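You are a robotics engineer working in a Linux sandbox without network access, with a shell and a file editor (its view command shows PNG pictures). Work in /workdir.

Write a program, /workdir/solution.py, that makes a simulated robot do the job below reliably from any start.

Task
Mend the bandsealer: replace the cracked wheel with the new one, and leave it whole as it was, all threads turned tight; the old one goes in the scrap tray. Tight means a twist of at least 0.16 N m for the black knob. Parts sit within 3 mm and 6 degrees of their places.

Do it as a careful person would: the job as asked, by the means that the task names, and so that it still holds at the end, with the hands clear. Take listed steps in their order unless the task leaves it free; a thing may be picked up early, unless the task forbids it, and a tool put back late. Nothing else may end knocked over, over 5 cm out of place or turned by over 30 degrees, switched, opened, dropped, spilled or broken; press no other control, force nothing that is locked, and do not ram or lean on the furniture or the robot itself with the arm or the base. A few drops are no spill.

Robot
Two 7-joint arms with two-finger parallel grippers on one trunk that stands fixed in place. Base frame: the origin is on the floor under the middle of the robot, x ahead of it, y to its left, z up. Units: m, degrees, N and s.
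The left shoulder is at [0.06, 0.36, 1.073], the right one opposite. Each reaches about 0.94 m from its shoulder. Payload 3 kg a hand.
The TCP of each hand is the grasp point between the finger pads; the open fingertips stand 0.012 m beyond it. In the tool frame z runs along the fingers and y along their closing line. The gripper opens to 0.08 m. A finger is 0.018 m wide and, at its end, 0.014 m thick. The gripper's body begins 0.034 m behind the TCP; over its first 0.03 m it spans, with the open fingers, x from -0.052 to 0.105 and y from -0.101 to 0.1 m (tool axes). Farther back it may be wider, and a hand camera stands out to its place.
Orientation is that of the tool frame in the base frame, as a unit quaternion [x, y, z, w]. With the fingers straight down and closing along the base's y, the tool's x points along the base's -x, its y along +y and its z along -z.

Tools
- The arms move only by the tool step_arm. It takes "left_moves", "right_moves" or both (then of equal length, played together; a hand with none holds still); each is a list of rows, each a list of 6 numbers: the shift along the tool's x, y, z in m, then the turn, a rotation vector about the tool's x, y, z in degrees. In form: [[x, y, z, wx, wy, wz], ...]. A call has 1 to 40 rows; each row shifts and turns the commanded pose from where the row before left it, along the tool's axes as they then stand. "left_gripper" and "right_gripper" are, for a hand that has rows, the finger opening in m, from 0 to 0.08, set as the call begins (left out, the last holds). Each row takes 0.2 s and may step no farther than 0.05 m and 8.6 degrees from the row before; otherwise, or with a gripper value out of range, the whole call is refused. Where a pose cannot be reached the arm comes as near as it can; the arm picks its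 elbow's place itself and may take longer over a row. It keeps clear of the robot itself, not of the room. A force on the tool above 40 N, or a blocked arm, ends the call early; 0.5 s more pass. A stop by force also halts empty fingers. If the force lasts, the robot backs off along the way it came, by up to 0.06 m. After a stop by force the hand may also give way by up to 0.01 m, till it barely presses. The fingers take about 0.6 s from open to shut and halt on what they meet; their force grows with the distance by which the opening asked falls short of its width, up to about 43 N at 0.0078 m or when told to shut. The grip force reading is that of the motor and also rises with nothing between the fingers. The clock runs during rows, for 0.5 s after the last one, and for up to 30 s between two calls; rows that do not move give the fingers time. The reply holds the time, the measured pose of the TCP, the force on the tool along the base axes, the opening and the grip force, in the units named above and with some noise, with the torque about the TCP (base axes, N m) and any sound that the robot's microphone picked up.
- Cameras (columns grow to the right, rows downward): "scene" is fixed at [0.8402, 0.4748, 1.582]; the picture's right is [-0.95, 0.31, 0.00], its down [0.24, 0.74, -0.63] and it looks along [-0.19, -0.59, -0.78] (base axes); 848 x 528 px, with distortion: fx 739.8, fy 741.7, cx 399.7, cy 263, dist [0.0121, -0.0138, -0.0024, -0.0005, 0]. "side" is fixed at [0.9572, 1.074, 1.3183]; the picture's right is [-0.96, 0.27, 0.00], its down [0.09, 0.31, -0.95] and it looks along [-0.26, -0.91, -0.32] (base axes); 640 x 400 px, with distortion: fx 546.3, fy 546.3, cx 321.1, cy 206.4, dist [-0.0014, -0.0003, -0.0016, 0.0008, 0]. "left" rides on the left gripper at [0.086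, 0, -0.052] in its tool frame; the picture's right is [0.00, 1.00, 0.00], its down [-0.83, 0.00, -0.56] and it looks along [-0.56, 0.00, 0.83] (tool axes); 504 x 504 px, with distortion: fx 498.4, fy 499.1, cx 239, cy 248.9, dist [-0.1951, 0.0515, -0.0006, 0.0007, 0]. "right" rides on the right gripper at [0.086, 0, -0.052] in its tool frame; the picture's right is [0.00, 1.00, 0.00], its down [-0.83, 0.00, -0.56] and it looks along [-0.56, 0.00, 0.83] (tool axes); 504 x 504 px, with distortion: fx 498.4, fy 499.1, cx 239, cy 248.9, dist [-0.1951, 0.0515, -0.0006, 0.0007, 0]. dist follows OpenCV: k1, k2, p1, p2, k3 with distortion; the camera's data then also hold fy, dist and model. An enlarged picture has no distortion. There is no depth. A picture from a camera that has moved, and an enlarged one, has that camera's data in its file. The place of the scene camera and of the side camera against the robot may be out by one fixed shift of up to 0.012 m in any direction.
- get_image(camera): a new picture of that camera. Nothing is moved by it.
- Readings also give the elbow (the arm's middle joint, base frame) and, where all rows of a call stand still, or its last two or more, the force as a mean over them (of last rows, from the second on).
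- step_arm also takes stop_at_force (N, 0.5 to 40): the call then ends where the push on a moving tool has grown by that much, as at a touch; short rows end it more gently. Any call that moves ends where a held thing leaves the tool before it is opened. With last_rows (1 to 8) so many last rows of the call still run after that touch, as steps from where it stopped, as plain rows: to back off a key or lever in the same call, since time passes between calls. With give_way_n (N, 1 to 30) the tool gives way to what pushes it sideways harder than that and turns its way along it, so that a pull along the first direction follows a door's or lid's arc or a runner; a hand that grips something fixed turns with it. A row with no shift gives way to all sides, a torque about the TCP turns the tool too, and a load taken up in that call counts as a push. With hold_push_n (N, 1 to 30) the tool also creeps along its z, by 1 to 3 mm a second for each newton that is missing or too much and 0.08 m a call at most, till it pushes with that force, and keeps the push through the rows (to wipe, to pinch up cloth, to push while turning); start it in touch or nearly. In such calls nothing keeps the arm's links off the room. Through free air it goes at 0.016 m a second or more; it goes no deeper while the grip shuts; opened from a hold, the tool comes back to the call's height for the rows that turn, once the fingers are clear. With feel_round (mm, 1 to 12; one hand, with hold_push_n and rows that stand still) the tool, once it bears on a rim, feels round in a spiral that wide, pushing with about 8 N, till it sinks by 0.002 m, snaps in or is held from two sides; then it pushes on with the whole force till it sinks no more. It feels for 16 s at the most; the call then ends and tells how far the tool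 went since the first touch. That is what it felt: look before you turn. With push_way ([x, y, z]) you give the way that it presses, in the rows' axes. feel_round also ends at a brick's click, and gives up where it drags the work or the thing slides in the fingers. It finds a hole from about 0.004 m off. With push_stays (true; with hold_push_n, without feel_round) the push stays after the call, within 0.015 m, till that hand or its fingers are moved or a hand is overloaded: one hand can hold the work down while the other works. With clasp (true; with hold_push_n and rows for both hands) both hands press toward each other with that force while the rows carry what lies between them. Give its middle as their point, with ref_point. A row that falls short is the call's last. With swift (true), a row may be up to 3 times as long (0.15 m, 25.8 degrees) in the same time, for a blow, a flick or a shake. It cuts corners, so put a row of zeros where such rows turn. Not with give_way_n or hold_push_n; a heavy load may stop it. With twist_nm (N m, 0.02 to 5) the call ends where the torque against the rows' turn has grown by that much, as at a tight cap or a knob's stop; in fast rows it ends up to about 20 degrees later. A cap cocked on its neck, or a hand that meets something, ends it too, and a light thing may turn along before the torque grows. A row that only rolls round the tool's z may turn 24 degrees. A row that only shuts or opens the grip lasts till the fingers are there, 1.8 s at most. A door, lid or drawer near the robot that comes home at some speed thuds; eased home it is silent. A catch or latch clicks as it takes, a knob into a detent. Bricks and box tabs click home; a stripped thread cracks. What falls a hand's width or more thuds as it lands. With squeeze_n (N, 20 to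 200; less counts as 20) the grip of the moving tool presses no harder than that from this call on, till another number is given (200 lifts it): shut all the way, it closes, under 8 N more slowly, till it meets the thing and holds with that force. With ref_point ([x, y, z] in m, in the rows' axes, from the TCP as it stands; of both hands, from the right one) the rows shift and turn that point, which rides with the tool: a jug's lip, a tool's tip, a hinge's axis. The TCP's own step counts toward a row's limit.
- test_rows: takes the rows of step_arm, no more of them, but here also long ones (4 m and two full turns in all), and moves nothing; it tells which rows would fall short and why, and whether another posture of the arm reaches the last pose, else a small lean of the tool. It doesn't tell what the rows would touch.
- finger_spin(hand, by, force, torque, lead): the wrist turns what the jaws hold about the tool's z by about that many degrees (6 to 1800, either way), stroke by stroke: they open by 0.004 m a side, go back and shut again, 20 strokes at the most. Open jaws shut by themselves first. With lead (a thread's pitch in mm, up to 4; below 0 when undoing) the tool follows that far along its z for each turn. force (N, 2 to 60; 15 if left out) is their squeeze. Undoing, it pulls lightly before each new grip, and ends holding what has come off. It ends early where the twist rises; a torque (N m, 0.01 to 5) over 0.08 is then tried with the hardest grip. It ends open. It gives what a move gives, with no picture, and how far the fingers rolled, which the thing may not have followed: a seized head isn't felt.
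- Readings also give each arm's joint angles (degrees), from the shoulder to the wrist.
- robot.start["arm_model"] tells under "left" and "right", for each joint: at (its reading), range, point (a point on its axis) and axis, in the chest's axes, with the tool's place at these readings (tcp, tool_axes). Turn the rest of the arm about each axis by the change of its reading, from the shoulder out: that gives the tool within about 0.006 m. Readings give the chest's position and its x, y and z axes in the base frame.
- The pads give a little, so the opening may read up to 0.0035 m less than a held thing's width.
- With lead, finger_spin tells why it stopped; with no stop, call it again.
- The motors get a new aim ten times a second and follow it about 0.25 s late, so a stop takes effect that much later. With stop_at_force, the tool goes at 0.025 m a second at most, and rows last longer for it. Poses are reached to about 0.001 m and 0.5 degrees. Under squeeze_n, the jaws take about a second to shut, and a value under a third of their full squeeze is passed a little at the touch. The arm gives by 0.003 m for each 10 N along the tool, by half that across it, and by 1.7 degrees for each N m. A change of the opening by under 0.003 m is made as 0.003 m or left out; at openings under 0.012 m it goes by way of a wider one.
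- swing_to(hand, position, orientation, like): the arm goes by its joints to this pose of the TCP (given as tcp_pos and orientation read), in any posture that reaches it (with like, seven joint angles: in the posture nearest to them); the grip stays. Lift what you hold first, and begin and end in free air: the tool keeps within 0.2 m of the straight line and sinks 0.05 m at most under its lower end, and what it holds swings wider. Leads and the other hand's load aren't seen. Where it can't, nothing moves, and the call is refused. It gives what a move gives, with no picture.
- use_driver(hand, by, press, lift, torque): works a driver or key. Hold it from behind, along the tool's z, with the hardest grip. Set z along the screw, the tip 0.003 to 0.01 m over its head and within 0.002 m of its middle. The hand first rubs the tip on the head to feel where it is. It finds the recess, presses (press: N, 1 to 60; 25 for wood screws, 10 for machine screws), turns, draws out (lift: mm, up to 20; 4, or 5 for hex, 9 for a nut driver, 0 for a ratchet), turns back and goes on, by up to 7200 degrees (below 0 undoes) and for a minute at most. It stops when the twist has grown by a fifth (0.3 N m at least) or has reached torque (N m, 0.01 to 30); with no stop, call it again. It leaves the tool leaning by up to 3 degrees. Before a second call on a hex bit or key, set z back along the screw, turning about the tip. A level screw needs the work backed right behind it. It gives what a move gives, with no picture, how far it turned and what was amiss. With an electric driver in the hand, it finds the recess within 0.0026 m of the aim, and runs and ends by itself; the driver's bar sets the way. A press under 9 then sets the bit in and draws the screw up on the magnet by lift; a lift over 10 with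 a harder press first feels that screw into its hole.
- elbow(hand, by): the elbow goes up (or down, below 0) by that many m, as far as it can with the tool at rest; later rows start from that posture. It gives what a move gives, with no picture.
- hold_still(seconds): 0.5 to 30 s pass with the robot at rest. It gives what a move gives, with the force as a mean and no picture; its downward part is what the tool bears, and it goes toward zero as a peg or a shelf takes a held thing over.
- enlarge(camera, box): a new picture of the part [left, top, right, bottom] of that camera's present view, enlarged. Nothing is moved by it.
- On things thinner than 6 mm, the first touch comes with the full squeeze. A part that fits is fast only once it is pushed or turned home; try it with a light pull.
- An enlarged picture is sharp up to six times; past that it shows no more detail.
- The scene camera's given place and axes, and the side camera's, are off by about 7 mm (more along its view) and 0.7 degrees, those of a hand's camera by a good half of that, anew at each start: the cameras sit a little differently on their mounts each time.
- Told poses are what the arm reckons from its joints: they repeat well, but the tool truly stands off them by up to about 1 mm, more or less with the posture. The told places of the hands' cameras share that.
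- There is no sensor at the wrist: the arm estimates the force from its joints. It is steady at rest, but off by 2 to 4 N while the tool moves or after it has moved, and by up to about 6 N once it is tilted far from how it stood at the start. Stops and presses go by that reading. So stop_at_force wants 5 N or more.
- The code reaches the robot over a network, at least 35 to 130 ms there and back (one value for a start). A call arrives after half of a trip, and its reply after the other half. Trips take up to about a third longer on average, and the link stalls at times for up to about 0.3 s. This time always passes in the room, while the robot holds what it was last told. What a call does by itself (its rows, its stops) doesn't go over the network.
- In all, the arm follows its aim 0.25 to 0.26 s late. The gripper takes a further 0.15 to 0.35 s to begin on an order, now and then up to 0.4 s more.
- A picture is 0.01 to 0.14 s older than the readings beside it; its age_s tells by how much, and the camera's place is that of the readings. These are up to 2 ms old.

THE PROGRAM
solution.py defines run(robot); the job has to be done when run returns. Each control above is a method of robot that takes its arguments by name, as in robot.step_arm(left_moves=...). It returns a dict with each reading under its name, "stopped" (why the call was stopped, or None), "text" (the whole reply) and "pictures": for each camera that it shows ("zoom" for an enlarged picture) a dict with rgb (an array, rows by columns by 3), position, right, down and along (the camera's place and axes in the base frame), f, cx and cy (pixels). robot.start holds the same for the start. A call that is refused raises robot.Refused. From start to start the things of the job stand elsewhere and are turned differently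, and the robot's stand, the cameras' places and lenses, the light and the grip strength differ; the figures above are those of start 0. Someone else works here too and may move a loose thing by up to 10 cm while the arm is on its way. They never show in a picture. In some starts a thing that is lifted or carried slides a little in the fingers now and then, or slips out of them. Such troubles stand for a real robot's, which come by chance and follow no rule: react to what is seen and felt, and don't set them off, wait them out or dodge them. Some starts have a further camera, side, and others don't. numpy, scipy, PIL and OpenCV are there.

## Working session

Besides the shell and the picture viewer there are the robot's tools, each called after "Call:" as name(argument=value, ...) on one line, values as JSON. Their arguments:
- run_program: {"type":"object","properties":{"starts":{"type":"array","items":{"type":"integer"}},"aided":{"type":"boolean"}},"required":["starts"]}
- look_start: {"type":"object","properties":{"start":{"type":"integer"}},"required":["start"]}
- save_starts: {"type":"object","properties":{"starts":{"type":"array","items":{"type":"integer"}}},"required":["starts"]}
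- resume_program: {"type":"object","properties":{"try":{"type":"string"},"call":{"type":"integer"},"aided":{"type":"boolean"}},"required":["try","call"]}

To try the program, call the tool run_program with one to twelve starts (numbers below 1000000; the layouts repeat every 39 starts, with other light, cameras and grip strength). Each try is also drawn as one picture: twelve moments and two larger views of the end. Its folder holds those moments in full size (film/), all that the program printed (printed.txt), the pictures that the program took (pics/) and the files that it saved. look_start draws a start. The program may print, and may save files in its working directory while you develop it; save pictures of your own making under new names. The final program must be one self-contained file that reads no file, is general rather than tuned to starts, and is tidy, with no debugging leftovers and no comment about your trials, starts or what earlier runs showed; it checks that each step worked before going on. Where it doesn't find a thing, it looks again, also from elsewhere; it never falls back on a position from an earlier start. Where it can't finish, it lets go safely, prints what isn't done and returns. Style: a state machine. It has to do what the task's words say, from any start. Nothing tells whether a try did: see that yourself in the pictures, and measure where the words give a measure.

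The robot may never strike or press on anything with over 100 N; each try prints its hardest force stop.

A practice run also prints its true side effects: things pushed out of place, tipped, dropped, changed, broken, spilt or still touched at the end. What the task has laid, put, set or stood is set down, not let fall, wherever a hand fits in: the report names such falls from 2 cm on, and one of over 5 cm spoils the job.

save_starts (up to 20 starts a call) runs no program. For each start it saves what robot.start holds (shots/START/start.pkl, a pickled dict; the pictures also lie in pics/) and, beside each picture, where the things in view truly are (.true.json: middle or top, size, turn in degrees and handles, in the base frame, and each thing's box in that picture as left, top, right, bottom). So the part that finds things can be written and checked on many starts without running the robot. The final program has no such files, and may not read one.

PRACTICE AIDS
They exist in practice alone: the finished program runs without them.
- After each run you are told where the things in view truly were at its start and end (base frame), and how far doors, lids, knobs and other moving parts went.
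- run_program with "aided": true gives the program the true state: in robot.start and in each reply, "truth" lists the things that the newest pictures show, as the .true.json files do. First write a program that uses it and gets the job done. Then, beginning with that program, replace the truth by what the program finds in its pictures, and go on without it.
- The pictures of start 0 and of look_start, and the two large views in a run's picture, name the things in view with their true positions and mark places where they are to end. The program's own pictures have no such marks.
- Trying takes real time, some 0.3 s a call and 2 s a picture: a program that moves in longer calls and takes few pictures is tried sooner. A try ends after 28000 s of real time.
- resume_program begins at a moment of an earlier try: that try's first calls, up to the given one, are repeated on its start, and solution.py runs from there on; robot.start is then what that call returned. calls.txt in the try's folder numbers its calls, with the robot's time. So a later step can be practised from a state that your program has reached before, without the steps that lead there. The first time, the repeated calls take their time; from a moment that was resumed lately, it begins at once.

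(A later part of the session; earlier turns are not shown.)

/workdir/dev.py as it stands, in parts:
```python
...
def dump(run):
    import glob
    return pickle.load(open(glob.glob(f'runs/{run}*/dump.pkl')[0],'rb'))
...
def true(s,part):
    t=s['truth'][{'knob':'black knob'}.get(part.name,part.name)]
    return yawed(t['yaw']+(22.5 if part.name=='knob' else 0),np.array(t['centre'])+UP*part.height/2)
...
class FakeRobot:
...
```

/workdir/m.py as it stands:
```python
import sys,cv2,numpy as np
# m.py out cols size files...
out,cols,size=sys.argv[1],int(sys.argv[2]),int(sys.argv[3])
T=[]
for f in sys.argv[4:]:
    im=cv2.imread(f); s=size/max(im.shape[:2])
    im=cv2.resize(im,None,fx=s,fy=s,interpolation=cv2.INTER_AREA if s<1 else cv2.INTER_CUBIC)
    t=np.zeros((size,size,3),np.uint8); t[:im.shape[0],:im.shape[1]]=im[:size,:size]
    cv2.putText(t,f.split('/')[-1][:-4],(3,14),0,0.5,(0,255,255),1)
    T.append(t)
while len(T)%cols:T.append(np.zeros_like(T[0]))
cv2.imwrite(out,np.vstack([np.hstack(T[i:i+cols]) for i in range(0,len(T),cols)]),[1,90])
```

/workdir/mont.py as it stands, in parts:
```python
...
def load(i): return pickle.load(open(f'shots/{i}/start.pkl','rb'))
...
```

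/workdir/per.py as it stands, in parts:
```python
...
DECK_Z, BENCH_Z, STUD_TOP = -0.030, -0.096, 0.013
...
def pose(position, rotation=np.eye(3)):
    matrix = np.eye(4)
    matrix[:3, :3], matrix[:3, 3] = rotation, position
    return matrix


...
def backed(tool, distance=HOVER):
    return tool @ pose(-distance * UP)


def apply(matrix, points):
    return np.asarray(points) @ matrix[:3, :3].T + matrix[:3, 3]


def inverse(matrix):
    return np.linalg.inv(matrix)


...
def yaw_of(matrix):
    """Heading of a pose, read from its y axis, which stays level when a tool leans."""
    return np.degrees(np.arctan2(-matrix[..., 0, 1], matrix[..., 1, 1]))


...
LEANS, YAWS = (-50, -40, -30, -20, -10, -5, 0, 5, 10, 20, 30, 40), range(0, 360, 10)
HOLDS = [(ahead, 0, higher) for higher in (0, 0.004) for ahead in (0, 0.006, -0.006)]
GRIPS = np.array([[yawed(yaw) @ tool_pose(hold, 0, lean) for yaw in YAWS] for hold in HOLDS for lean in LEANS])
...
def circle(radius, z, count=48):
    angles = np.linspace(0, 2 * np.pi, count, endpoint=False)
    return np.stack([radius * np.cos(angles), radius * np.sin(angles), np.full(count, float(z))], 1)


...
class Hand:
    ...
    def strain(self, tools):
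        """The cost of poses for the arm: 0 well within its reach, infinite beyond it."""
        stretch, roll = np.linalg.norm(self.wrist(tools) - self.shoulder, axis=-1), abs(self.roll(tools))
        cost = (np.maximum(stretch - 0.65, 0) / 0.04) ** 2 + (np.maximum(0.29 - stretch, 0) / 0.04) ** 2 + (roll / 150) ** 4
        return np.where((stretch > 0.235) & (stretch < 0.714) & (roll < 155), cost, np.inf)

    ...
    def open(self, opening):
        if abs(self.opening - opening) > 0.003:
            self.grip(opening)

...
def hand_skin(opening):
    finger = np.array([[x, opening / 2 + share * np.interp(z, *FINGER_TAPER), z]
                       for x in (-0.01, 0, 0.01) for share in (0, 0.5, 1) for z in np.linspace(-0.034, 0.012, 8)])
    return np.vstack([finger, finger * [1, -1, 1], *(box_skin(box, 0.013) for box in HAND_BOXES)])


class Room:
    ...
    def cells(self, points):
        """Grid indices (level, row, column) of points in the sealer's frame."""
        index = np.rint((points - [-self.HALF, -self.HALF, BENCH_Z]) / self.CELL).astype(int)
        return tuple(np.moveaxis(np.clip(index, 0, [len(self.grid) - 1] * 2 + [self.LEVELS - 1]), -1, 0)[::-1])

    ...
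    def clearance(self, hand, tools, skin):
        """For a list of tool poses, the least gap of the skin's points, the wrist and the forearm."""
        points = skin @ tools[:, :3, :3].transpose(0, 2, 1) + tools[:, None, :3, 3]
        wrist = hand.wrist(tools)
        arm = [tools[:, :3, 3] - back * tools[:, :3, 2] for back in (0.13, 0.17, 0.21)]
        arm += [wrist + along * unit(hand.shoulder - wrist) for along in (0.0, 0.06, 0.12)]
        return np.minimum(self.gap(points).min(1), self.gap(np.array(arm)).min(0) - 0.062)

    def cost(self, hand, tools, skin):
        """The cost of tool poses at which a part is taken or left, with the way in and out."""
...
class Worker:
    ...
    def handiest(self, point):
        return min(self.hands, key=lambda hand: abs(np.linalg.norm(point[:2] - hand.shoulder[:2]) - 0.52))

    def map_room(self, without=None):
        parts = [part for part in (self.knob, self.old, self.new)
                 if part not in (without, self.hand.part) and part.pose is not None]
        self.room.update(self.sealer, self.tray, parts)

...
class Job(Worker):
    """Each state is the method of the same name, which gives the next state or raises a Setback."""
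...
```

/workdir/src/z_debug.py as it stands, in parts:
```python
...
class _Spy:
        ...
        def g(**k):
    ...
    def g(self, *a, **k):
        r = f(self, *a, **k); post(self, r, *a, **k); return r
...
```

```bash
cd /workdir && cat > lg.sh <<'EOF'
# lg.sh run from-pattern [n]
sed -n "/$2/,\$p" runs/$1/log.txt | grep -v get_image | head -${3:-60} | sed 's/t_force=8.0/g8/; s/ueeze_n=40.0//; s/truetilt/tt/; s/, / /g' | cut -c1-${4:-330}
EOF
sh lg.sh 014_start0 "== pull_old" 120
```

```text
== pull_old cpu 15
   plan cracked wheel left yaw(sealer) 120 lean 5 off [0.0 -0.0 -2.0] gap 11 strain 0.0 None
52 step l 1 gripper=0.067  t 277.5 [0.7367 -0.0405 0.8868] yaw 8.4 lean 6.0 F [4.0 0.0 -3.0] Mz -0.02 w 0.0672 q7 42.2  
53 step l 5 t 279.8 [0.7257 0.064 0.8936] yaw -14.8 lean 5.0 F [1.9 1.0 -1.1] Mz 0.02 w 0.0672 q7 12.0  
   measure cracked wheel share 0.90 d 0.14 moved [0.4 -0.7 0.6 -0.0 0.1 0.3] tilt 0.1 err [0.7 0.2 0.8] yaw 0.6 tt 0
55 step l 2 t 281.0 [0.7262 0.0637 0.87] yaw -14.8 lean 4.9 F [3.5 1.4 -1.6] Mz 0.06 w 0.0672 q7 12.2  
56 step l 9 g8 t 283.4 [0.73 0.0624 0.8344] yaw -14.3 lean 5.1 F [2.5 0.6 0.5] Mz 0.05 w 0.0672 q7 12.8  
57 step l 2 g8 t 284.4 [0.7304 0.0633 0.8347] yaw -14.7 lean 5.0 F [1.9 0.2 -0.7] Mz 0.01 w 0.0672 q7 11.9  
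58 step l 2 g8 t 285.3 [0.7296 0.0634 0.8347] yaw -14.8 lean 5.1 F [2.5 0.4 0.9] Mz 0.01 w 0.0672 q7 12.3  
   measure cracked wheel share 0.90 d 0.11 moved [0.4 0.5 0.3 -0.5 -0.2 -0.7] tilt 0.5 err [0.8 -0.5 1.0] yaw -0.1 tt 0
60 step l 1 gripper=0.0  t 287.4 [0.7294 0.0631 0.8346] yaw -14.8 lean 5.1 F [2.1 -0.2 -0.6] Mz 0.08 w 0.0514 q7 12.3  
61 step l 11 t_force=25.0 t 290.1 [0.7291 0.0637 0.8825] yaw -14.8 lean 5.1 F [2.6 0.1 -3.4] Mz -0.16 w 0.0514 q7 12.0  
== scrap_old cpu 18
62 step l 8 t 293.2 [0.6474 -0.1136 0.8862] yaw 24.0 lean 5.0 F [3.0 0.3 -3.9] Mz 0.05 w 0.0514 q7 65.3  
63 step l 2 g8 t 294.1 [0.6471 -0.112 0.8838] yaw 24.6 lean 5.0 F [3.2 1.9 -1.8] Mz 0.07 w 0.0514 q7 65.7  
64 step l 2 t 295.1 [0.6474 -0.1123 0.8649] yaw 24.5 lean 5.0 F [2.7 1.6 -0.7] Mz -0.09 w 0.0514 q7 65.9  
   measure cracked wheel share 0.90 d 0.11 moved [-0.5 -0.1 -0.1 -0.9 -0.2 0.7] tilt 1.2 err [1.0 -0.0 1.2] yaw 0.9 tt 1
   tray 0.95 (array([ 0.648 -0.113]) 54) ([0.645 -0.113 0.755] 54.0)
67 step l 4 t 297.2 [0.6472 -0.1133 0.7992] yaw 24.2 lean 5.3 F [3.9 1.7 -0.7] Mz 0.05 w 0.0514 q7 66.2  
68 step l 7 g8 t 299.2 [0.6478 -0.1137 0.7703] yaw 24.2 lean 4.9 F [1.5 2.1 -0.4] Mz 0.01 w 0.0514 q7 66.0  
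69 step l 5 g8 t 300.8 [0.6479 -0.1133 0.7665] yaw 24.1 lean 5.0 F [3.0 0.8 4.7] Mz 0.07 w 0.0514 q7 66.1  
70 step l 1 gripper=0.06  t 302.3 [0.6479 -0.1134 0.7666] yaw 24.2 lean 4.9 F [3.2 1.9 -0.3] Mz 0.09 w 0.0602 q7 66.1  
71 step l 6 t 304.2 [0.6422 -0.1154 0.8225] yaw 24.2 lean 4.9 F [3.5 -0.2 -0.9] Mz -0.03 w 0.0602 q7 66.2  
72 step l 2 g8 t 305.2 [0.6437 -0.1152 0.8257] yaw 24.2 lean 4.9 F [2.5 0.0 0.1] Mz -0.01 w 0.0602 q7 66.1  
   measure cracked wheel share 0.67 d 0.14 moved [-0.2 -0.3 0.2 -0.5 -0.1 -0.5] tilt 0.5 err [0.3 0.2 1.0] yaw -0.0 tt 0
== fit_new cpu 19
   plan new wheel left yaw(sealer) 93 lean 10 off [0.0 0.0 -2.0] gap 20 strain 0.0 None
74 step l 1 gripper=0.067  t 307.8 [0.6436 -0.1153 0.8256] yaw 24.2 lean 4.9 F [2.5 0.0 0.1] Mz -0.04 w 0.0672 q7 66.1  
75 step l 2 t 309.4 [0.6435 -0.1154 0.8311] yaw 24.2 lean 4.9 F [2.8 1.3 -1.9] Mz -0.06 w 0.0672 q7 66.1  
76 step l 10 t 311.9 [0.619 0.0775 0.8318] yaw -41.4 lean 10.1 F [4.2 0.0 -1.8] Mz -0.09 w 0.0672 q7 -8.1  
77 step l 2 t 312.9 [0.6194 0.0769 0.8208] yaw -41.2 lean 10.1 F [0.9 -0.5 0.3] Mz 0.08 w 0.0672 q7 -7.8  
   measure new wheel share 0.89 d 0.14 moved [-1.8 -2.3 1.0 0.6 -0.2 0.5] tilt 0.6 err [0.7 -0.6 0.9] yaw 0.1 tt 0
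79 step l 2 t 314.3 [0.6219 0.0715 0.7968] yaw -41.3 lean 9.7 F [3.1 1.1 0.4] Mz -0.02 w 0.0672 q7 -7.6  
80 step l 8 g8 t 316.4 [0.6266 0.0673 0.7631] yaw -41.7 lean 10.1 F [3.7 1.0 -0.9] Mz 0.14 w 0.0672 q7 -7.1  
   measure new wheel share 0.79 d 0.10 moved [-0.6 0.3 0.3 0.7 -0.4 0.4] tilt 0.8 err [-0.0 -0.6 1.1] yaw 0.5 tt 0
82 step l 1 gripper=0.0  t 318.5 [0.6265 0.0673 0.7633] yaw -41.7 lean 10.1 F [2.0 -0.5 -0.9] Mz 0.16 w 0.0516 q7 -7.2  
83 step l 4 t_force=25.0 t 319.9 [0.6271 0.0674 0.7757] yaw -41.7 lean 10.0 F [3.3 -0.4 -3.1] Mz -0.03 w 0.0516 q7 -7.4  
84 step l 5 t 322.1 [0.6267 0.0674 0.8856] yaw -41.7 lean 10.0 F [3.5 -0.3 -0.6] Mz -0.01 w 0.0516 q7 -9.9  
85 step l 5 t 323.7 [0.7298 0.0626 0.8857] yaw -26.5 lean 10.5 F [1.9 -0.6 0.1] Mz 0.0 w 0.0516 q7 2.1  
   measure new wheel share 0.77 d 0.10 moved [0.1 0.1 0.0 1.0 -0.0 0.3] tilt 0.6 err [0.3 -0.3 1.6] yaw 1.0 tt 0
87 step l 5 g8 t 325.6 [0.7305 0.0622 0.8758] yaw -26.6 lean 9.8 F [2.2 0.5 -0.6] Mz 0.13 w 0.0516 q7 2.4  
88 step l 6 g8 t 327.4 [0.7308 0.0618 0.8628] yaw -26.5 lean 9.9 F [1.0 -2.2 -0.5] Mz 0.33 w 0.0516 q7 2.1  
89 step l 2 g8 t 328.4 [0.7298 0.062 0.8628] yaw -26.5 lean 10.4 F [3.5 -1.4 0.0] Mz 0.18 w 0.0516 q7 2.3  
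90 step l 2 g8 t 329.3 [0.7303 0.0633 0.863] yaw -26.5 lean 10.4 F [3.3 -0.8 -0.7] Mz 0.08 w 0.0516 q7 2.2  
91 step l 2 g8 t 330.3 [0.7302 0.0622 0.8631] yaw -26.5 lean 9.9 F [2.2 0.6 -1.9] Mz 0.11 w 0.0516 q7 2.1  
92 step l 16 g8 t 332.9 [0.7303 0.0626 0.8482] yaw -26.4 lean 9.5 F [-1.8 3.0 -0.8] Mz 0.04 w 0.0516 q7 2.4 stopped in row 10 (left hand): the force on the tool changed by as much as was asked; the commanded pose now lies on the row's line as far along as the tool got 
93 step l 2 _push_n=12 l_round=3 ush_way=[0.16530156217321298 0.006364372323786435 0.9862225348814634] t 336.1 [0.7296 0.0626 0.8354] yaw -26.8 lean 10.3 F [3.9 0.7 -0.2] Mz 0.15 w 0.0516 q7 2.3 stopped in row 2 (left hand): it sank and bears again or is held from two sides; the commanded pose is now the measured one ['the left 
94 step l 1 gripper=0.06  t 337.2 [0.7295 0.0626 0.8353] yaw -26.8 lean 10.3 F [3.2 0.8 -0.6] Mz 0.15 w 0.0598 q7 2.3  
95 step l 5 t 338.8 [0.72 0.0675 0.8941] yaw -26.8 lean 10.3 F [3.0 1.0 -0.9] Mz -0.1 w 0.0598 q7 1.7  
   measure new wheel share 0.90 d 0.14 moved [0.4 -0.3 -0.1 0.5 -0.2 -0.4] tilt 0.6 err [0.5 -0.2 1.2] yaw 1.2 tt 0
== start_knob cpu 23
   plan knob left yaw(sealer) 63 lean 0 off [0.0 0.0 -5.0] gap 12 strain 1.7 None
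97 step l 1 gripper=0.0446  t 341.4 [0.72 0.0674 0.894] yaw -26.8 lean 10.3 F [3.0 1.0 -0.9] Mz -0.09 w 0.0446 q7 1.8  
98 step l 8 t 344.3 [0.7416 -0.0373 0.8836] yaw -71.4 lean 0.2 F [3.7 1.8 -2.0] Mz 0.04 w 0.0446 q7 -35.6  
   measure knob share 0.94 d 0.14 moved [0.2 -0.7 -0.0 -0.1 0.3 0.2] tilt 0.3 err [-0.0 0.2 1.8] yaw 0.1 tt 0
100 step l 2 t 345.5 [0.742 -0.0359 0.8572] yaw -71.6 lean 0.1 F [3.6 1.1 0.2] Mz 0.14 w 0.0446 q7 -35.6  
101 step l 8 g8 t 347.6 [0.7417 -0.0372 0.8232] yaw -71.6 lean 0.2 F [3.4 1.7 0.3] Mz 0.18 w 0.0446 q7 -35.6  
102 step l 2 g8 t 348.6 [0.7422 -0.037 0.8232] yaw -71.6 lean 0.5 F [4.2 1.6 -0.1] Mz 0.11 w 0.0446 q7 -36.1  
103 step l 2 g8 t 349.6 [0.742 -0.0371 0.8233] yaw -71.6 lean 0.2 F [1.8 0.5 -1.2] Mz 0.04 w 0.0446 q7 -35.6  
   measure knob share 0.91 d 0.10 moved [-0.1 -0.1 -0.2 -0.1 0.6 -0.2] tilt 0.6 err [0.0 0.2 1.6] yaw -0.1 tt 0
105 step l 1 gripper=0.0  t 351.7 [0.742 -0.0371 0.8231] yaw -71.6 lean 0.2 F [1.8 0.4 -1.3] Mz 0.02 w 0.0283 q7 -35.6  
106 step l 4 t_force=25.0 t 353.1 [0.7417 -0.0371 0.8354] yaw -71.6 lean 0.2 F [3.0 0.3 -1.8] Mz -0.04 w 0.0283 q7 -35.6  
107 step l 3 t 355.0 [0.7418 -0.0369 0.865] yaw -71.6 lean 0.2 F [2.2 0.9 -0.9] Mz -0.01 w 0.0283 q7 -35.7  
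108 step l 5 t 356.6 [0.7298 0.0626 0.8812] yaw -45.2 lean 0.3 F [3.1 0.6 -2.6] Mz 0.11 w 0.0283 q7 -15.5  
   measure knob share 1.00 d 0.10 moved [-0.0 0.2 -0.0 -0.2 0.6 -0.5] tilt 0.6 err [0.6 0.7 1.7] yaw 0.9 tt 0
110 step l 5 g8 t 358.6 [0.73 0.0621 0.869] yaw -45.3 lean 0.1 F [3.4 0.2 -1.4] Mz 0.1 w 0.0283 q7 -15.7  
111 step l 2 g8 t 359.6 [0.7302 0.0622 0.869] yaw -44.9 lean 0.1 F [1.8 0.1 0.2] Mz 0.06 w 0.0283 q7 -15.2  
112 step l 7 g8 t 361.3 [0.7298 0.0624 0.8654] yaw -44.9 lean 0.1 F [3.0 0.8 3.3] Mz 0.09 w 0.0283 q7 -15.2 stopped in row 6 (left hand): the force on the tool changed by as much as was asked; the commanded pose now lies on the row's line as far along as the tool got 
113 step l 2 _push_n=12 l_round=3 ush_way=[-0.0007642285043227924 -0.0018485527172624615 0.9999979994018211] t 365.9 [0.7298 0.0625 0.8603] yaw -45.2 lean 0.1 F [3.0 -0.5 -0.3] Mz 0.19 w 0.0271 q7 -15.5 stopped in row 2 (left hand): it sank and bears again or is held from two sides; the commanded pose is now the measured one ['t
114 fing l 0 by=360 force=25 lead=1.25 torque=0.25 t 385.5 [0.729 0.0633 0.8593] yaw 134.6 lean 0.4 F [3.3 2.3 -0.3] Mz 0.0 w 0.0425 q7 -183.2  ['fingers rolled: 360.0' 'strokes: 3']
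== tighten cpu 26
115 step l 24 g8 t 390.9 [0.7289 0.063 0.8589] yaw -44.5 lean 0.3 F [2.7 1.5 -0.4] Mz 0.09 w 0.0425 q7 -16.3  
116 fing l 0 by=720 force=25 lead=1.25 torque=0.25 t 435.2 [0.7291 0.0632 0.8566] yaw 135.4 lean 0.6 F [3.8 -0.6 0.6] Mz 0.01 w 0.0425 q7 -183.1  ['fingers rolled: 720.0' 'strokes: 5']
117 step l 24 g8 t 440.6 [0.7291 0.0631 0.857] yaw -44.6 lean 0.1 F [3.9 1.6 -0.6] Mz -0.05 w 0.0425 q7 -17.4  
118 fing l 0 by=720 force=25 lead=1.25 torque=0.25 t 484.4 [0.7291 0.0634 0.8539] yaw 134.6 lean 0.6 F [3.1 1.0 -0.1] Mz 0.03 w 0.0425 q7 -184.0  ['fingers rolled: 720.0' 'strokes: 5']
119 step l 24 g8 t 489.8 [0.7283 0.0636 0.8545] yaw -44.5 lean 0.1 F [2.0 -0.6 -0.8] Mz 0.04 w 0.0425 q7 -17.6  
120 fing l 0 by=720 force=25 lead=1.25 torque=0.25 t 519.7 [0.7281 0.0631 0.8535] yaw -173.1 lean 0.3 F [2.9 0.2 -1.6] Mz 0.04 w 0.0425 q7 -135.9 the twist at the wrist rose to the torque asked for ['fingers rolled: 336.0' 'strokes: 4']
121 step l 4 t 521.1 [0.7287 0.0624 0.9134] yaw -173.1 lean 0.3 F [3.5 0.7 -2.5] Mz -0.06 w 0.0425 q7 -136.9  
   measure knob share 0.91 d 0.14 moved [1.4 0.8 -0.4 -0.2 0.0 -2.2] tilt 0.2 err [0.7 -0.0 2.1] yaw 0.5 tt 0
== check cpu 26
123 step l 23 t 527.2 [0.3587 0.4588 1.1535] yaw 0.1 lean 0.2 F [4.0 1.4 -1.1] Mz 0.04 w 0.0425 q7 -27.8  
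```

```bash
cd /workdir && sh lg.sh 014_start5 "== fit_new" 36; echo; sh lg.sh 014_start20 "== park_knob" 14; echo;  sh lg.sh 014_start27 "== fit_new" 22; grep -h "feel\|sank" runs/014_start0/log.txt | cut -c300-900
```

```text
== fit_new cpu 20
   plan new wheel left yaw(sealer) -10 lean 5 off [0.0 0.0 -2.0] gap 12 strain 0.7 None
75 step l 1 gripper=0.067  t 308.5 [0.5289 -0.045 0.8268] yaw -98.2 lean 0.2 F [0.6 1.9 0.1] Mz -0.01 w 0.0673 q7 -57.6  
76 step l 3 t 310.5 [0.5289 -0.0451 0.8702] yaw -98.1 lean 0.2 F [1.5 2.7 2.0] Mz 0.04 w 0.0673 q7 -57.4  
77 step l 13 t 313.9 [0.7947 0.1934 0.8709] yaw -144.9 lean 4.9 F [0.4 1.4 1.0] Mz 0.04 w 0.0673 q7 -132.8  
78 step l 3 t 315.1 [0.795 0.1937 0.8197] yaw -144.9 lean 5.0 F [1.4 1.7 0.5] Mz 0.18 w 0.0673 q7 -132.9  
   measure new wheel share 1.00 d 0.15 moved [-2.5 -2.3 1.7 0.2 -0.1 0.6] tilt 0.2 err [-0.7 0.4 0.4] yaw -0.3 tt 0
80 step l 2 t 316.5 [0.7899 0.191 0.7981] yaw -144.9 lean 5.0 F [-0.6 2.0 1.6] Mz 0.01 w 0.0673 q7 -132.6  
81 step l 9 g8 t 318.9 [0.7867 0.1889 0.7618] yaw -144.9 lean 5.0 F [0.2 2.2 1.2] Mz 0.1 w 0.0673 q7 -132.4  
82 step l 2 g8 t 320.0 [0.7878 0.19 0.7618] yaw -144.9 lean 5.0 F [-1.7 1.6 1.3] Mz 0.17 w 0.0673 q7 -132.5  
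83 step l 2 g8 t 321.0 [0.7868 0.1889 0.762] yaw -144.9 lean 5.0 F [-1.1 1.6 2.0] Mz 0.13 w 0.0673 q7 -132.4  
84 step l 2 g8 t 322.0 [0.7877 0.189 0.7615] yaw -144.4 lean 5.1 F [-1.4 2.0 0.7] Mz 0.16 w 0.0673 q7 -132.0  
85 step l 2 g8 t 323.0 [0.7866 0.1899 0.762] yaw -145.0 lean 4.8 F [-0.8 1.7 1.2] Mz 0.16 w 0.0673 q7 -132.9  
86 step l 2 g8 t 324.0 [0.7875 0.1894 0.7619] yaw -145.1 lean 5.0 F [0.2 1.4 0.8] Mz 0.14 w 0.0673 q7 -133.3  
   measure new wheel share 0.82 d 0.11 moved [0.6 0.2 0.4 0.1 0.1 -0.1] tilt 0.1 err [-0.1 0.3 0.8] yaw -0.4 tt 0
88 step l 1 gripper=0.0  t 326.1 [0.7875 0.1893 0.762] yaw -144.9 lean 5.0 F [0.3 0.5 0.7] Mz 0.1 w 0.0513 q7 -133.2  
89 step l 4 t_force=25.0 t 327.6 [0.7873 0.1898 0.7736] yaw -144.9 lean 5.0 F [0.7 1.2 0.6] Mz -0.09 w 0.0513 q7 -133.2  
90 step l 5 t 330.0 [0.7873 0.1895 0.874] yaw -144.9 lean 4.9 F [0.9 1.3 2.3] Mz -0.02 w 0.0513 q7 -132.5  
91 step l 10 t 332.6 [0.5875 0.1339 0.8835] yaw -75.3 lean 5.2 F [-0.4 1.6 -1.0] Mz 0.02 w 0.0513 q7 -60.5  
   measure new wheel share 0.21 d 0.11 moved [-1.0 -0.3 1.4 10.2 -13.1 16.1] tilt 16.5 err [0.1 -3.7 2.7] yaw 19.5 tt 36
93 step l 5 g8 t 334.6 [0.588 0.1326 0.8781] yaw -75.4 lean 5.4 F [0.0 1.4 2.2] Mz 0.07 w 0.0513 q7 -60.8 stopped in row 5 (left hand): the force on the tool changed by as much as was asked; the commanded pose now lies on the row's line as far along as the tool got 
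!! setback the left hand stopped 5 mm short
94 step l 12 t_force=25.0 t 337.6 [0.5872 0.1332 0.9274] yaw -75.4 lean 5.3 F [0.3 0.3 1.4] Mz -0.09 w 0.0513 q7 -59.1  
== fit_new cpu 24
95 step l 3 t 338.9 [0.5881 0.1335 0.8829] yaw -75.4 lean 5.4 F [-0.6 1.9 -0.3] Mz -0.05 w 0.0513 q7 -60.4  
   measure new wheel share 0.39 d 0.11 moved [-0.7 -0.5 1.5 17.7 -8.2 -15.0] tilt 19.1 err [1.1 -3.0 3.2] yaw -12.1 tt 36
97 step l 5 g8 t 340.9 [0.5889 0.1322 0.8775] yaw -75.0 lean 4.8 F [-0.2 0.4 1.4] Mz -0.02 w 0.0513 q7 -59.5 stopped in row 5 (left hand): the force on the tool changed by as much as was asked; the commanded pose now lies on the row's line as far along as the tool got 
!! setback the left hand stopped 4 mm short
98 step l 12 t_force=25.0 t 343.9 [0.5887 0.1329 0.9276] yaw -75.0 lean 4.7 F [-0.2 1.4 -1.1] Mz -0.11 w 0.0513 q7 -58.1  
== fit_new cpu 24
99 step l 3 t 345.3 [0.5877 0.1327 0.8828] yaw -75.5 lean 5.3 F [0.1 1.7 0.0] Mz -0.02 w 0.0513 q7 -60.1  
   measure new wheel share 0.37 d 0.11 moved [-0.5 -0.5 1.6 17.7 -8.3 -14.9] tilt 19.2 err [0.8 -2.6 3.2] yaw -12.0 tt 36
101 step l 5 g8 t 347.2 [0.5888 0.1325 0.8775] yaw -75.3 lean 5.1 F [0.4 1.3 2.6] Mz 0.05 w 0.0513 q7 -59.8 stopped in row 5 (left hand): the force on the tool changed by as much as was asked; the commanded pose now lies on the row's line as far along as the tool got 
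!! setback the left hand stopped 4 mm short
102 step l 12 t_force=25.0 t 350.3 [0.5891 0.1326 0.9273] yaw -75.2 lean 5.2 F [1.0 1.8 1.0] Mz -0.08 w 0.0513 q7 -58.4  

== park_knob cpu 16
44 step r 13 t 248.4 [0.8001 -0.2543 0.8599] yaw 138.2 lean 0.1 F [0.6 -0.2 1.4] Mz 0.08 w 0.0291 q7 -119.7  
   measure knob share 0.41 d 0.09 moved [-2.1 6.1 4.2 4.5 6.1 -12.0] tilt 7.6 err [4.2 -5.3 14.2] yaw -16.6 tt 0
46 step r 2 t 249.8 [0.7987 -0.2548 0.8546] yaw 137.7 lean 0.0 F [0.1 -0.9 0.3] Mz 0.08 w 0.0291 q7 -119.2  
47 step r 7 g8 t 252.0 [0.7992 -0.2539 0.8307] yaw 138.2 lean 0.0 F [0.1 0.2 0.1] Mz -0.06 w 0.0291 q7 -119.5 stopped in row 7 (right hand): the force on the tool changed by as much as was asked; the commanded pose now lies on the row's line as far along as the tool got 
!! setback something is in the knob's way
48 step r 12 t_force=25.0 t 255.0 [0.7993 -0.254 0.8799] yaw 138.2 lean 0.2 F [0.4 -0.3 -0.3] Mz 0.04 w 0.0291 q7 -120.0  
== park_knob cpu 17
49 step r 5 t 256.8 [0.7999 -0.2547 0.8595] yaw 108.2 lean 0.3 F [0.7 -0.8 0.3] Mz 0.02 w 0.0291 q7 -91.9  
   measure knob share 0.36 d 0.10 moved [-1.4 0.8 -1.5 19.3 3.6 20.6] tilt 19.5 err [1.2 -0.8 8.1] yaw 16.4 tt 0
51 step r 2 t 258.2 [0.799 -0.2545 0.8554] yaw 107.7 lean 0.2 F [0.8 -0.9 0.0] Mz 0.04 w 0.0291 q7 -91.6  
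52 step r 7 g8 t 260.4 [0.7997 -0.254 0.8307] yaw 108.2 lean 0.2 F [0.2 -0.9 1.0] Mz 0.04 w 0.0291 q7 -91.7 stopped in row 7 (right hand): the force on the tool changed by as much as was asked; the commanded pose now lies on the row's line as far along as the tool got 
!! setback something is in the knob's way
53 step r 12 t_force=25.0 t 263.4 [0.7996 -0.2542 0.8803] yaw 108.2 lean 0.2 F [0.5 -0.2 -0.3] Mz 0.06 w 0.0291 q7 -92.1  

== fit_new cpu 21
   plan new wheel right yaw(sealer) -56 lean -5 off [0.0 -0.0 2.0] gap 4 strain 2.5 [0.056 -0.004 -0.006]
73 step r 1 gripper=0.067  t 279.3 [0.4559 -0.3951 0.8266] yaw 2.9 lean 0.3 F [0.4 0.3 -1.0] Mz -0.15 w 0.0675 q7 -8.0  
74 step r 3 t 281.2 [0.4553 -0.3957 0.8597] yaw 2.9 lean 0.3 F [-0.7 0.7 -1.4] Mz -0.07 w 0.0675 q7 -7.9  
75 step r 17 t 285.2 [0.8587 -0.3655 0.8613] yaw 123.5 lean 5.1 F [-1.1 2.1 -1.0] Mz 0.03 w 0.0675 q7 -116.1  
76 step r 2 g8 t 286.2 [0.8579 -0.364 0.8604] yaw 123.4 lean 5.1 F [0.7 0.9 -1.9] Mz -0.04 w 0.0675 q7 -115.8  
77 step r 3 t 287.4 [0.8581 -0.3641 0.8203] yaw 123.9 lean 4.7 F [-0.5 1.3 0.6] Mz -0.05 w 0.0675 q7 -116.4  
   measure new wheel share 0.13 d 0.14 moved [2.0 -0.1 2.5 0.7 0.2 -37.7] tilt 0.7 err [5.8 -3.0 -3.0] yaw -38.0 tt 0
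   measure new wheel share 1.00 d 0.14 moved [2.5 -4.4 6.5 0.1 -0.1 -16.2] tilt 0.2 err [0.4 1.3 0.9] yaw -0.2 tt 0
   plan new wheel right yaw(sealer) 174 lean 0 off [-6.0 -1.0 -2.0] gap 14 strain 2.3 [0.056 -0.004 -0.006]
79 step r 3 t 291.8 [0.858 -0.3638 0.8599] yaw 123.9 lean 4.7 F [-1.4 0.1 -1.3] Mz -0.19 w 0.0675 q7 -116.6  
80 step r 18 t 296.0 [0.8507 -0.3644 0.8604] yaw -6.2 lean 0.4 F [-0.1 0.1 -0.1] Mz -0.13 w 0.0675 q7 5.4  
81 step r 3 t 297.2 [0.8515 -0.3639 0.8227] yaw -6.1 lean 0.2 F [-1.2 0.6 1.9] Mz -0.1 w 0.0675 q7 5.2  
   measure new wheel share 0.74 d 0.14 moved [0.8 -0.5 -0.1 -0.0 0.2 0.1] tilt 0.2 err [1.0 0.5 0.8] yaw -0.2 tt 0
83 step r 2 t 298.6 [0.8518 -0.3646 0.7978] yaw -6.7 lean 0.4 F [-0.2 1.4 -0.9] Mz -0.07 w 0.0675 q7 5.5  
84 step r 9 g8 t 301.0 [0.852 -0.3649 0.7623] yaw -6.1 lean 0.2 F [-0.5 1.7 0.4] Mz 0.08 w 0.0675 q7 5.2  
   measure new wheel share 0.00 d 0.10 moved [0.0 0.0 0.0 0.0 0.0 -0.0] tilt 0.0 err [1.0 0.5 0.8] yaw -0.2 tt 0
86 step r 4 t 302.7 [0.8525 -0.3647 0.8236] yaw -6.1 lean 0.4 F [-0.9 2.1 0.7] Mz -0.09 w 0.0675 q7 5.2  
87 step r 1 gripper=0.06  t 304.5 [0.8525 -0.3647 0.8235] yaw -6.1 lean 0.4 F [-0.9 1.9 0.6] Mz -0.1 w 0.0605 q7 5.2  
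88 step r 15 t 308.2 [0.7126 -0.1127 1.0995] yaw -60.3 lean 10.1 F [-0.2 0.3 -0.7] Mz -0.12 w 0.0605 q7 83.4  
   measure new wheel share 0.91 d 0.54 moved [1.1 -4.6 -3.0 0.1 0.2 -16.5] tilt 0.3 err [0.1 -2.1 -3.5] yaw -0.5 tt 0
   measure new wheel share 0.91 d 0.53 moved [34.8 -58.6 -64.6 0.4 0.4 -18.8] tilt 0.6 err [-2.2 1.9 0.9] yaw -2.8 tt 0
se is now the measured one ['the left tool went since the first touch: [-0.0007, 0.0, -0.0066]']
anded pose is now the measured one ['the left tool went since the first touch: [-0.0002, 0.0, -0.0046]']
```

```bash
cd /workdir && ls runs/014_start5/pics | grep png | tail -8 | tr '\n' ' '; ls runs/014_start20/pics | grep png | tail -4| tr '\n' ' '; python3 m.py v/a.jpg 3 504 runs/014_start5/pics/087_left.png runs/014_start5/pics/092_left.png runs/014_start5/film/11*.png runs/014_start20/pics/045_right.png runs/014_start20/pics/050_right.png runs/014_start27/pics/085_right.png
```

```text
079_left.png 080_left.png 086_left.png 092_left.png 100_left.png 106_left.png 110_left.png 114_left.png 038_right.png 055_right.png 061_right.png 066_right.png [ WARN:0@0.018] global loadsave.cpp:275 findDecoder imread_('runs/014_start5/pics/087_left.png'): can't open/read file: check file path/integrity
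Traceback (most recent call last):
  File "/workdir/m.py", line 6, in <module>
    im=cv2.imread(f); s=size/max(im.shape[:2])
                                 ^^^^^^^^
AttributeError: 'NoneType' object has no attribute 'shape'
```

View /workdir/v/a.jpg

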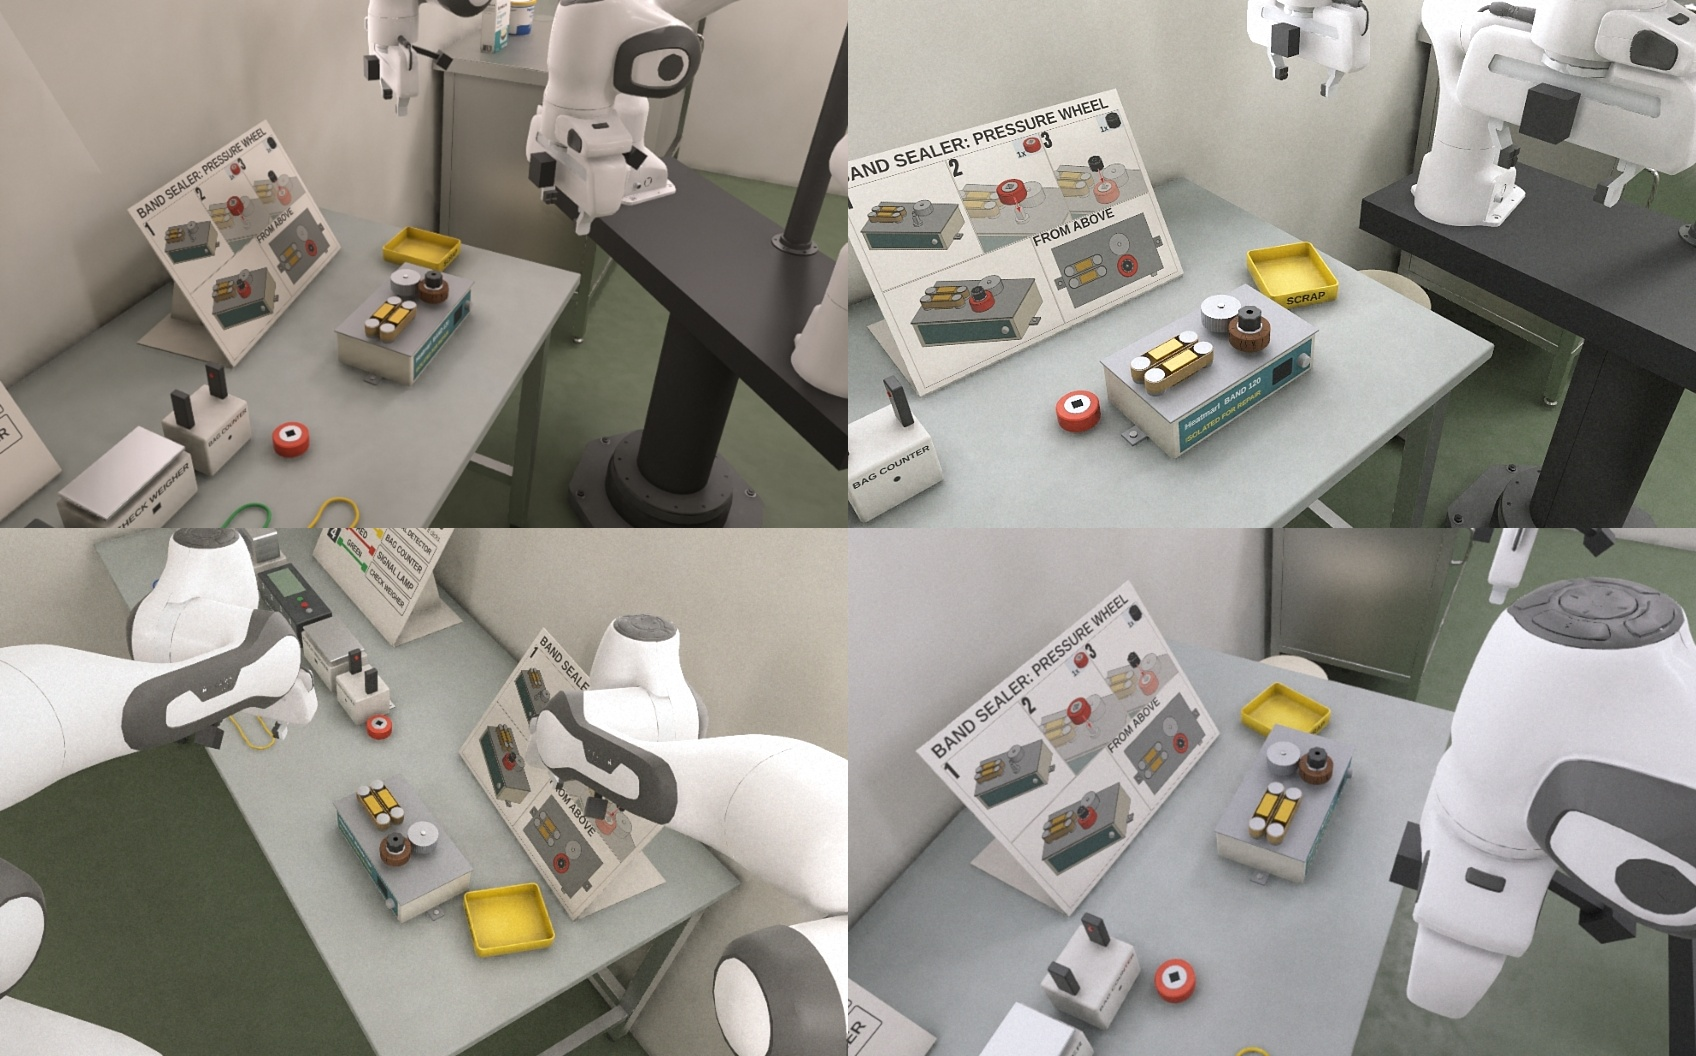

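```bash
cd /workdir && cat > s.py <<'EOF'
# s.py size cols run:n,n ...   montage of hand-camera shots
import sys,cv2,numpy as np,pickle,glob
size,cols=int(sys.argv[1]),int(sys.argv[2]);T=[]
for a in sys.argv[3:]:
    r,ns=a.split(':');D=pickle.load(open(f'runs/{r.replace("_","_start")}/dump.pkl','rb'))
    for n in ns.split(','):
        s=min(D['shots'],key=lambda s:abs(s['n']-int(n)));im=cv2.resize(np.asarray(s['pic']['rgb'],np.uint8)[...,::-1],(size,size),interpolation=cv2.INTER_AREA)
        cv2.putText(im,f"{r}:{s['n']}",(3,14),0,0.5,(0,255,255),1);T.append(im)
while len(T)%cols:T.append(T[0]*0)
cv2.imwrite('v/a.jpg',np.vstack([np.hstack(T[i:i+cols]) for i in range(0,len(T),cols)]))
EOF
python3 s.py 420 3 014_5:87,92 014_20:45,50 014_27:82,85; grep -B1 -A8 "== unscrew" runs/014_start20/log.txt | cut -c1-220; sed -n '/== park_knob/q;p' runs/014_start20/log.txt | tail -5 | cut -c1-250
```

```text
   fit sealer_outline share 0.81 moved [-0.0, -0.8, 2.2, 0.0, 0.2, 0.5] at [721.3, -190.5, 835.1, 0.2, 0.1, -90.0]
== unscrew cpu 15
31 step r 1 gripper=0.0446 ueeze_n=40.0 t 41.3 [0.7228, -0.1907, 0.9429] yaw -0.5 lean 0.4 F [-0.5, -0.6, -0.4] Mz 0.07 w 0.0451 q7 20.7  
32 step r 3 t 43.1 [0.721, -0.1903, 0.8902] yaw 0.0 lean 0.4 F [0.0, -0.3, 0.3] Mz 0.08 w 0.0451 q7 21.9  
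33 get_image right
   measure knob share 0.88 d 0.12 moved [-0.3, -0.9, 2.4, -0.0, -0.0, 22.4] tilt 0.1 err [-0.5, -0.2, 1.4] yaw -0.0 truetilt 0
34 step r 9 t_force=8.0 t 45.9 [0.7208, -0.19, 0.8531] yaw 0.0 lean 0.4 F [0.0, -0.1, -0.7] Mz -0.04 w 0.0451 q7 22.5  
35 fing r 0 by=-720 force=25 lead=-1.25 t 108.0 [0.7211, -0.1902, 0.856] yaw 178.9 lean 0.1 F [-0.4, -1.0, 0.9] Mz 0.08 w 0.0454 q7 -145.5  ['fingers rolled: -720.0', 'strokes: 6']
36 step r 24 t_force=8.0 t 113.4 [0.7213, -0.1902, 0.8561] yaw 0.1 lean 0.1 F [-1.0, 0.2, 1.4] Mz 0.05 w 0.0454 q7 16.7  
37 fing r 0 by=-720 force=25 lead=-1.25 t 167.0 [0.7205, -0.1901, 0.8599] yaw -179.7 lean 0.4 F [-0.6, -1.3, 0.6] Mz 0.03 w 0.0454 q7 -148.8  ['fingers rolled: -720.0', 'strokes: 5']
39 fing r 0 by=-720 force=25 lead=-1.25 t 226.3 [0.7212, -0.1901, 0.8636] yaw -180.0 lean 0.8 F [-0.5, -0.3, 1.0] Mz 0.06 w 0.0454 q7 -148.7  ['fingers rolled: -720.0', 'strokes: 5']
40 step r 24 t_force=8.0 t 231.7 [0.7217, -0.1904, 0.8637] yaw 0.3 lean 0.4 F [-1.4, 0.3, -0.7] Mz -0.1 w 0.0454 q7 14.4  
41 fing r 0 by=-720 force=25 lead=-1.25 t 241.7 [0.7206, -0.1907, 0.8693] yaw -129.6 lean 0.0 F [0.2, -0.6, 0.2] Mz -0.03 w 0.0292 q7 -195.7 it has come off its thread and is still held ['fingers rolled: -230.0', 'strokes: 2']
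42 step r 1 gripper=0.0 ueeze_n=40.0 t 242.9 [0.7206, -0.1907, 0.8692] yaw -129.6 lean 0.0 F [0.2, -0.7, 0.3] Mz -0.02 w 0.0291 q7 -195.7  
43 step r 4 t_force=25.0 t 244.3 [0.7206, -0.191, 0.8813] yaw -129.6 lean 0.1 F [-0.2, -1.4, 0.6] Mz -0.04 w 0.0291 q7 -196.1  
```

View /workdir/v/a.jpg

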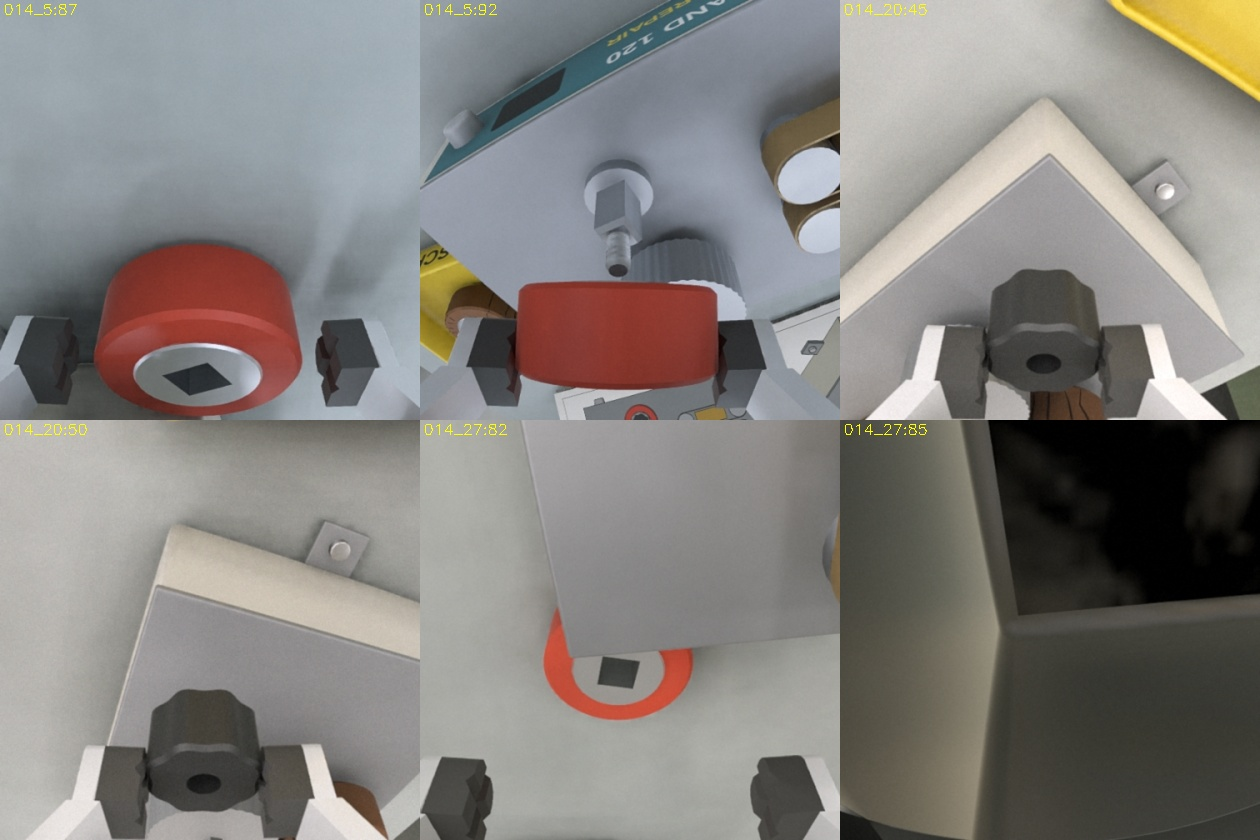

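```bash
cd /workdir && cat >> dev.py <<'EOF'
def topzoom(J,p,half=.2,s=3):
    J.map_room();h=(J.room.heights-BENCH_Z)*1000
    im=cv2.applyColorMap(np.clip(h*1.6,0,255).astype(np.uint8),cv2.COLORMAP_JET)
    _,r,c=J.room.cells(apply(J.room.to_sealer,p));n=int(half/.002)
    im=cv2.copyMakeBorder(im,n,n,n,n,0)[r:r+2*n,c:c+2*n];im=cv2.resize(im,None,fx=s,fy=s,interpolation=0)
    for q in apply(J.room.to_sealer,J.room.points):
        u=((q[:2]-apply(J.room.to_sealer,p)[:2]+half)/.002*s).astype(int)
        if q[2]>BENCH_Z+.048: cv2.circle(im,tuple(u),0,(255,255,255))
    return im[::-1]
def job_from(run,start):
    D=dump(f'{run}_start{start}');J=Job(FakeRobot(start));J.sealer,J.tray,J.room.points=D['sealer'],D['tray'],D['points']
    J.hand=J.fitter=J.handiest(J.sealer[:3,3]);T=D['shots'][-1]
    for p in (J.knob,J.old,J.new):
        try:p.pose=true(T,p)
        except KeyError:pass
    J.shaft=J.sealer
    return J
def dump(run):
    import glob
    return pickle.load(open((glob.glob(f'runs/{run}/dump.pkl')+glob.glob(f'runs/{run}*/dump.pkl'))[0],'rb'))
EOF
cat > t14.py <<'EOF'
from dev import *
ims=[]
for s in (10,26):
    J=job_from('014',s);ims.append(topzoom(J,J.new.pose[:3,3],.16,4));J.map_room(without=J.new)
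    tools=backed(J.new.pose,.002)@GRIPS;h=J.hand
    st=h.strain(tools);g=J.room.clearance(h,tools.reshape(-1,4,4),hand_skin(.067)).reshape(st.shape)
    for r,c in sorted(zip(*np.where(np.isfinite(st))),key=lambda rc:-g[rc])[:5]:
        print(s,HOLDS[r//12],LEANS[r%12],'yaw',round(float(yaw_of(inverse(J.sealer)@tools[r,c]))),'gap',g[r,c],'strain %.1f'%st[r,c], J.room.cost(h,tools[r,c][None],hand_skin(.067)))
cv2.imwrite('v/a.jpg',np.hstack(ims))
EOF
python3 t14.py; grep "measure new" runs/014_start{10,26}/log.txt | cut -c1-200
```

```text
10 (0.006, 0, 0.004) -40 yaw -67 gap 0.029 strain 3.5 [3.49]
10 (0.006, 0, 0.004) -50 yaw -67 gap 0.028 strain 3.1 [3.14]
10 (0, 0, 0.004) -50 yaw -67 gap 0.023 strain 3.5 [3.55]
10 (0.006, 0, 0.004) -50 yaw -57 gap 0.022 strain 2.9 [2.87]
10 (0.006, 0, 0.004) -40 yaw -57 gap 0.022 strain 3.1 [3.08]
26 (0.006, 0, 0) -50 yaw -10 gap 0.012 strain 2.3 [3.27]
26 (0.006, 0, 0.004) -50 yaw -10 gap 0.012 strain 2.2 [3.19]
26 (0.006, 0, 0) -50 yaw -20 gap 0.008 strain 1.7 [3.94]
26 (0.006, 0, 0.004) -50 yaw -20 gap 0.008 strain 1.6 [3.87]
26 (0, 0, 0) -50 yaw -10 gap 0.007 strain 2.6 [5.21]
runs/014_start10/log.txt:   measure new wheel share 1.00 d 0.61 moved [4.0, 1.5, -1.9, 0.3, -1.2, 5.6] tilt 1.2 err [6.0, 4.7, -4.1] yaw -2.4 truetilt 0
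runs/014_start10/log.txt:   measure new wheel share 0.46 d 0.59 moved [6.0, 3.7, -0.7, -1.7, 21.1, 33.1] tilt 20.9 err [-14.0, -5.0, -2.8] yaw 24.7 truetilt 0
runs/014_start10/log.txt:   measure new wheel share 1.00 d 0.61 moved [83.2, 45.1, -67.3, 0.3, -1.0, 5.7] tilt 1.1 err [5.3, 4.3, -3.4] yaw -2.3 truetilt 0
runs/014_start10/log.txt:   measure new wheel share 0.29 d 0.79 moved [0.6, 1.9, 3.1, -0.3, -1.3, -21.6] tilt 1.3 err [150.7, 235.1, 67.0] yaw -29.6 truetilt 0
runs/014_start26/log.txt:   measure new wheel share 1.00 d 0.60 moved [2.1, 0.9, -1.6, 0.9, -1.4, -14.4] tilt 1.7 err [7.3, 1.7, -1.5] yaw 0.6 truetilt 0
runs/014_start26/log.txt:   measure new wheel share 0.21 d 0.58 moved [2.2, 0.1, -1.0, 0.2, -6.1, 15.6] tilt 6.1 err [-16.7, -7.1, -0.9] yaw 30.6 truetilt 0
runs/014_start26/log.txt:   measure new wheel share 1.00 d 0.60 moved [85.8, 32.1, -65.8, 0.8, -1.2, -14.8] tilt 1.4 err [5.0, 0.9, 0.3] yaw 0.2 truetilt 0
```

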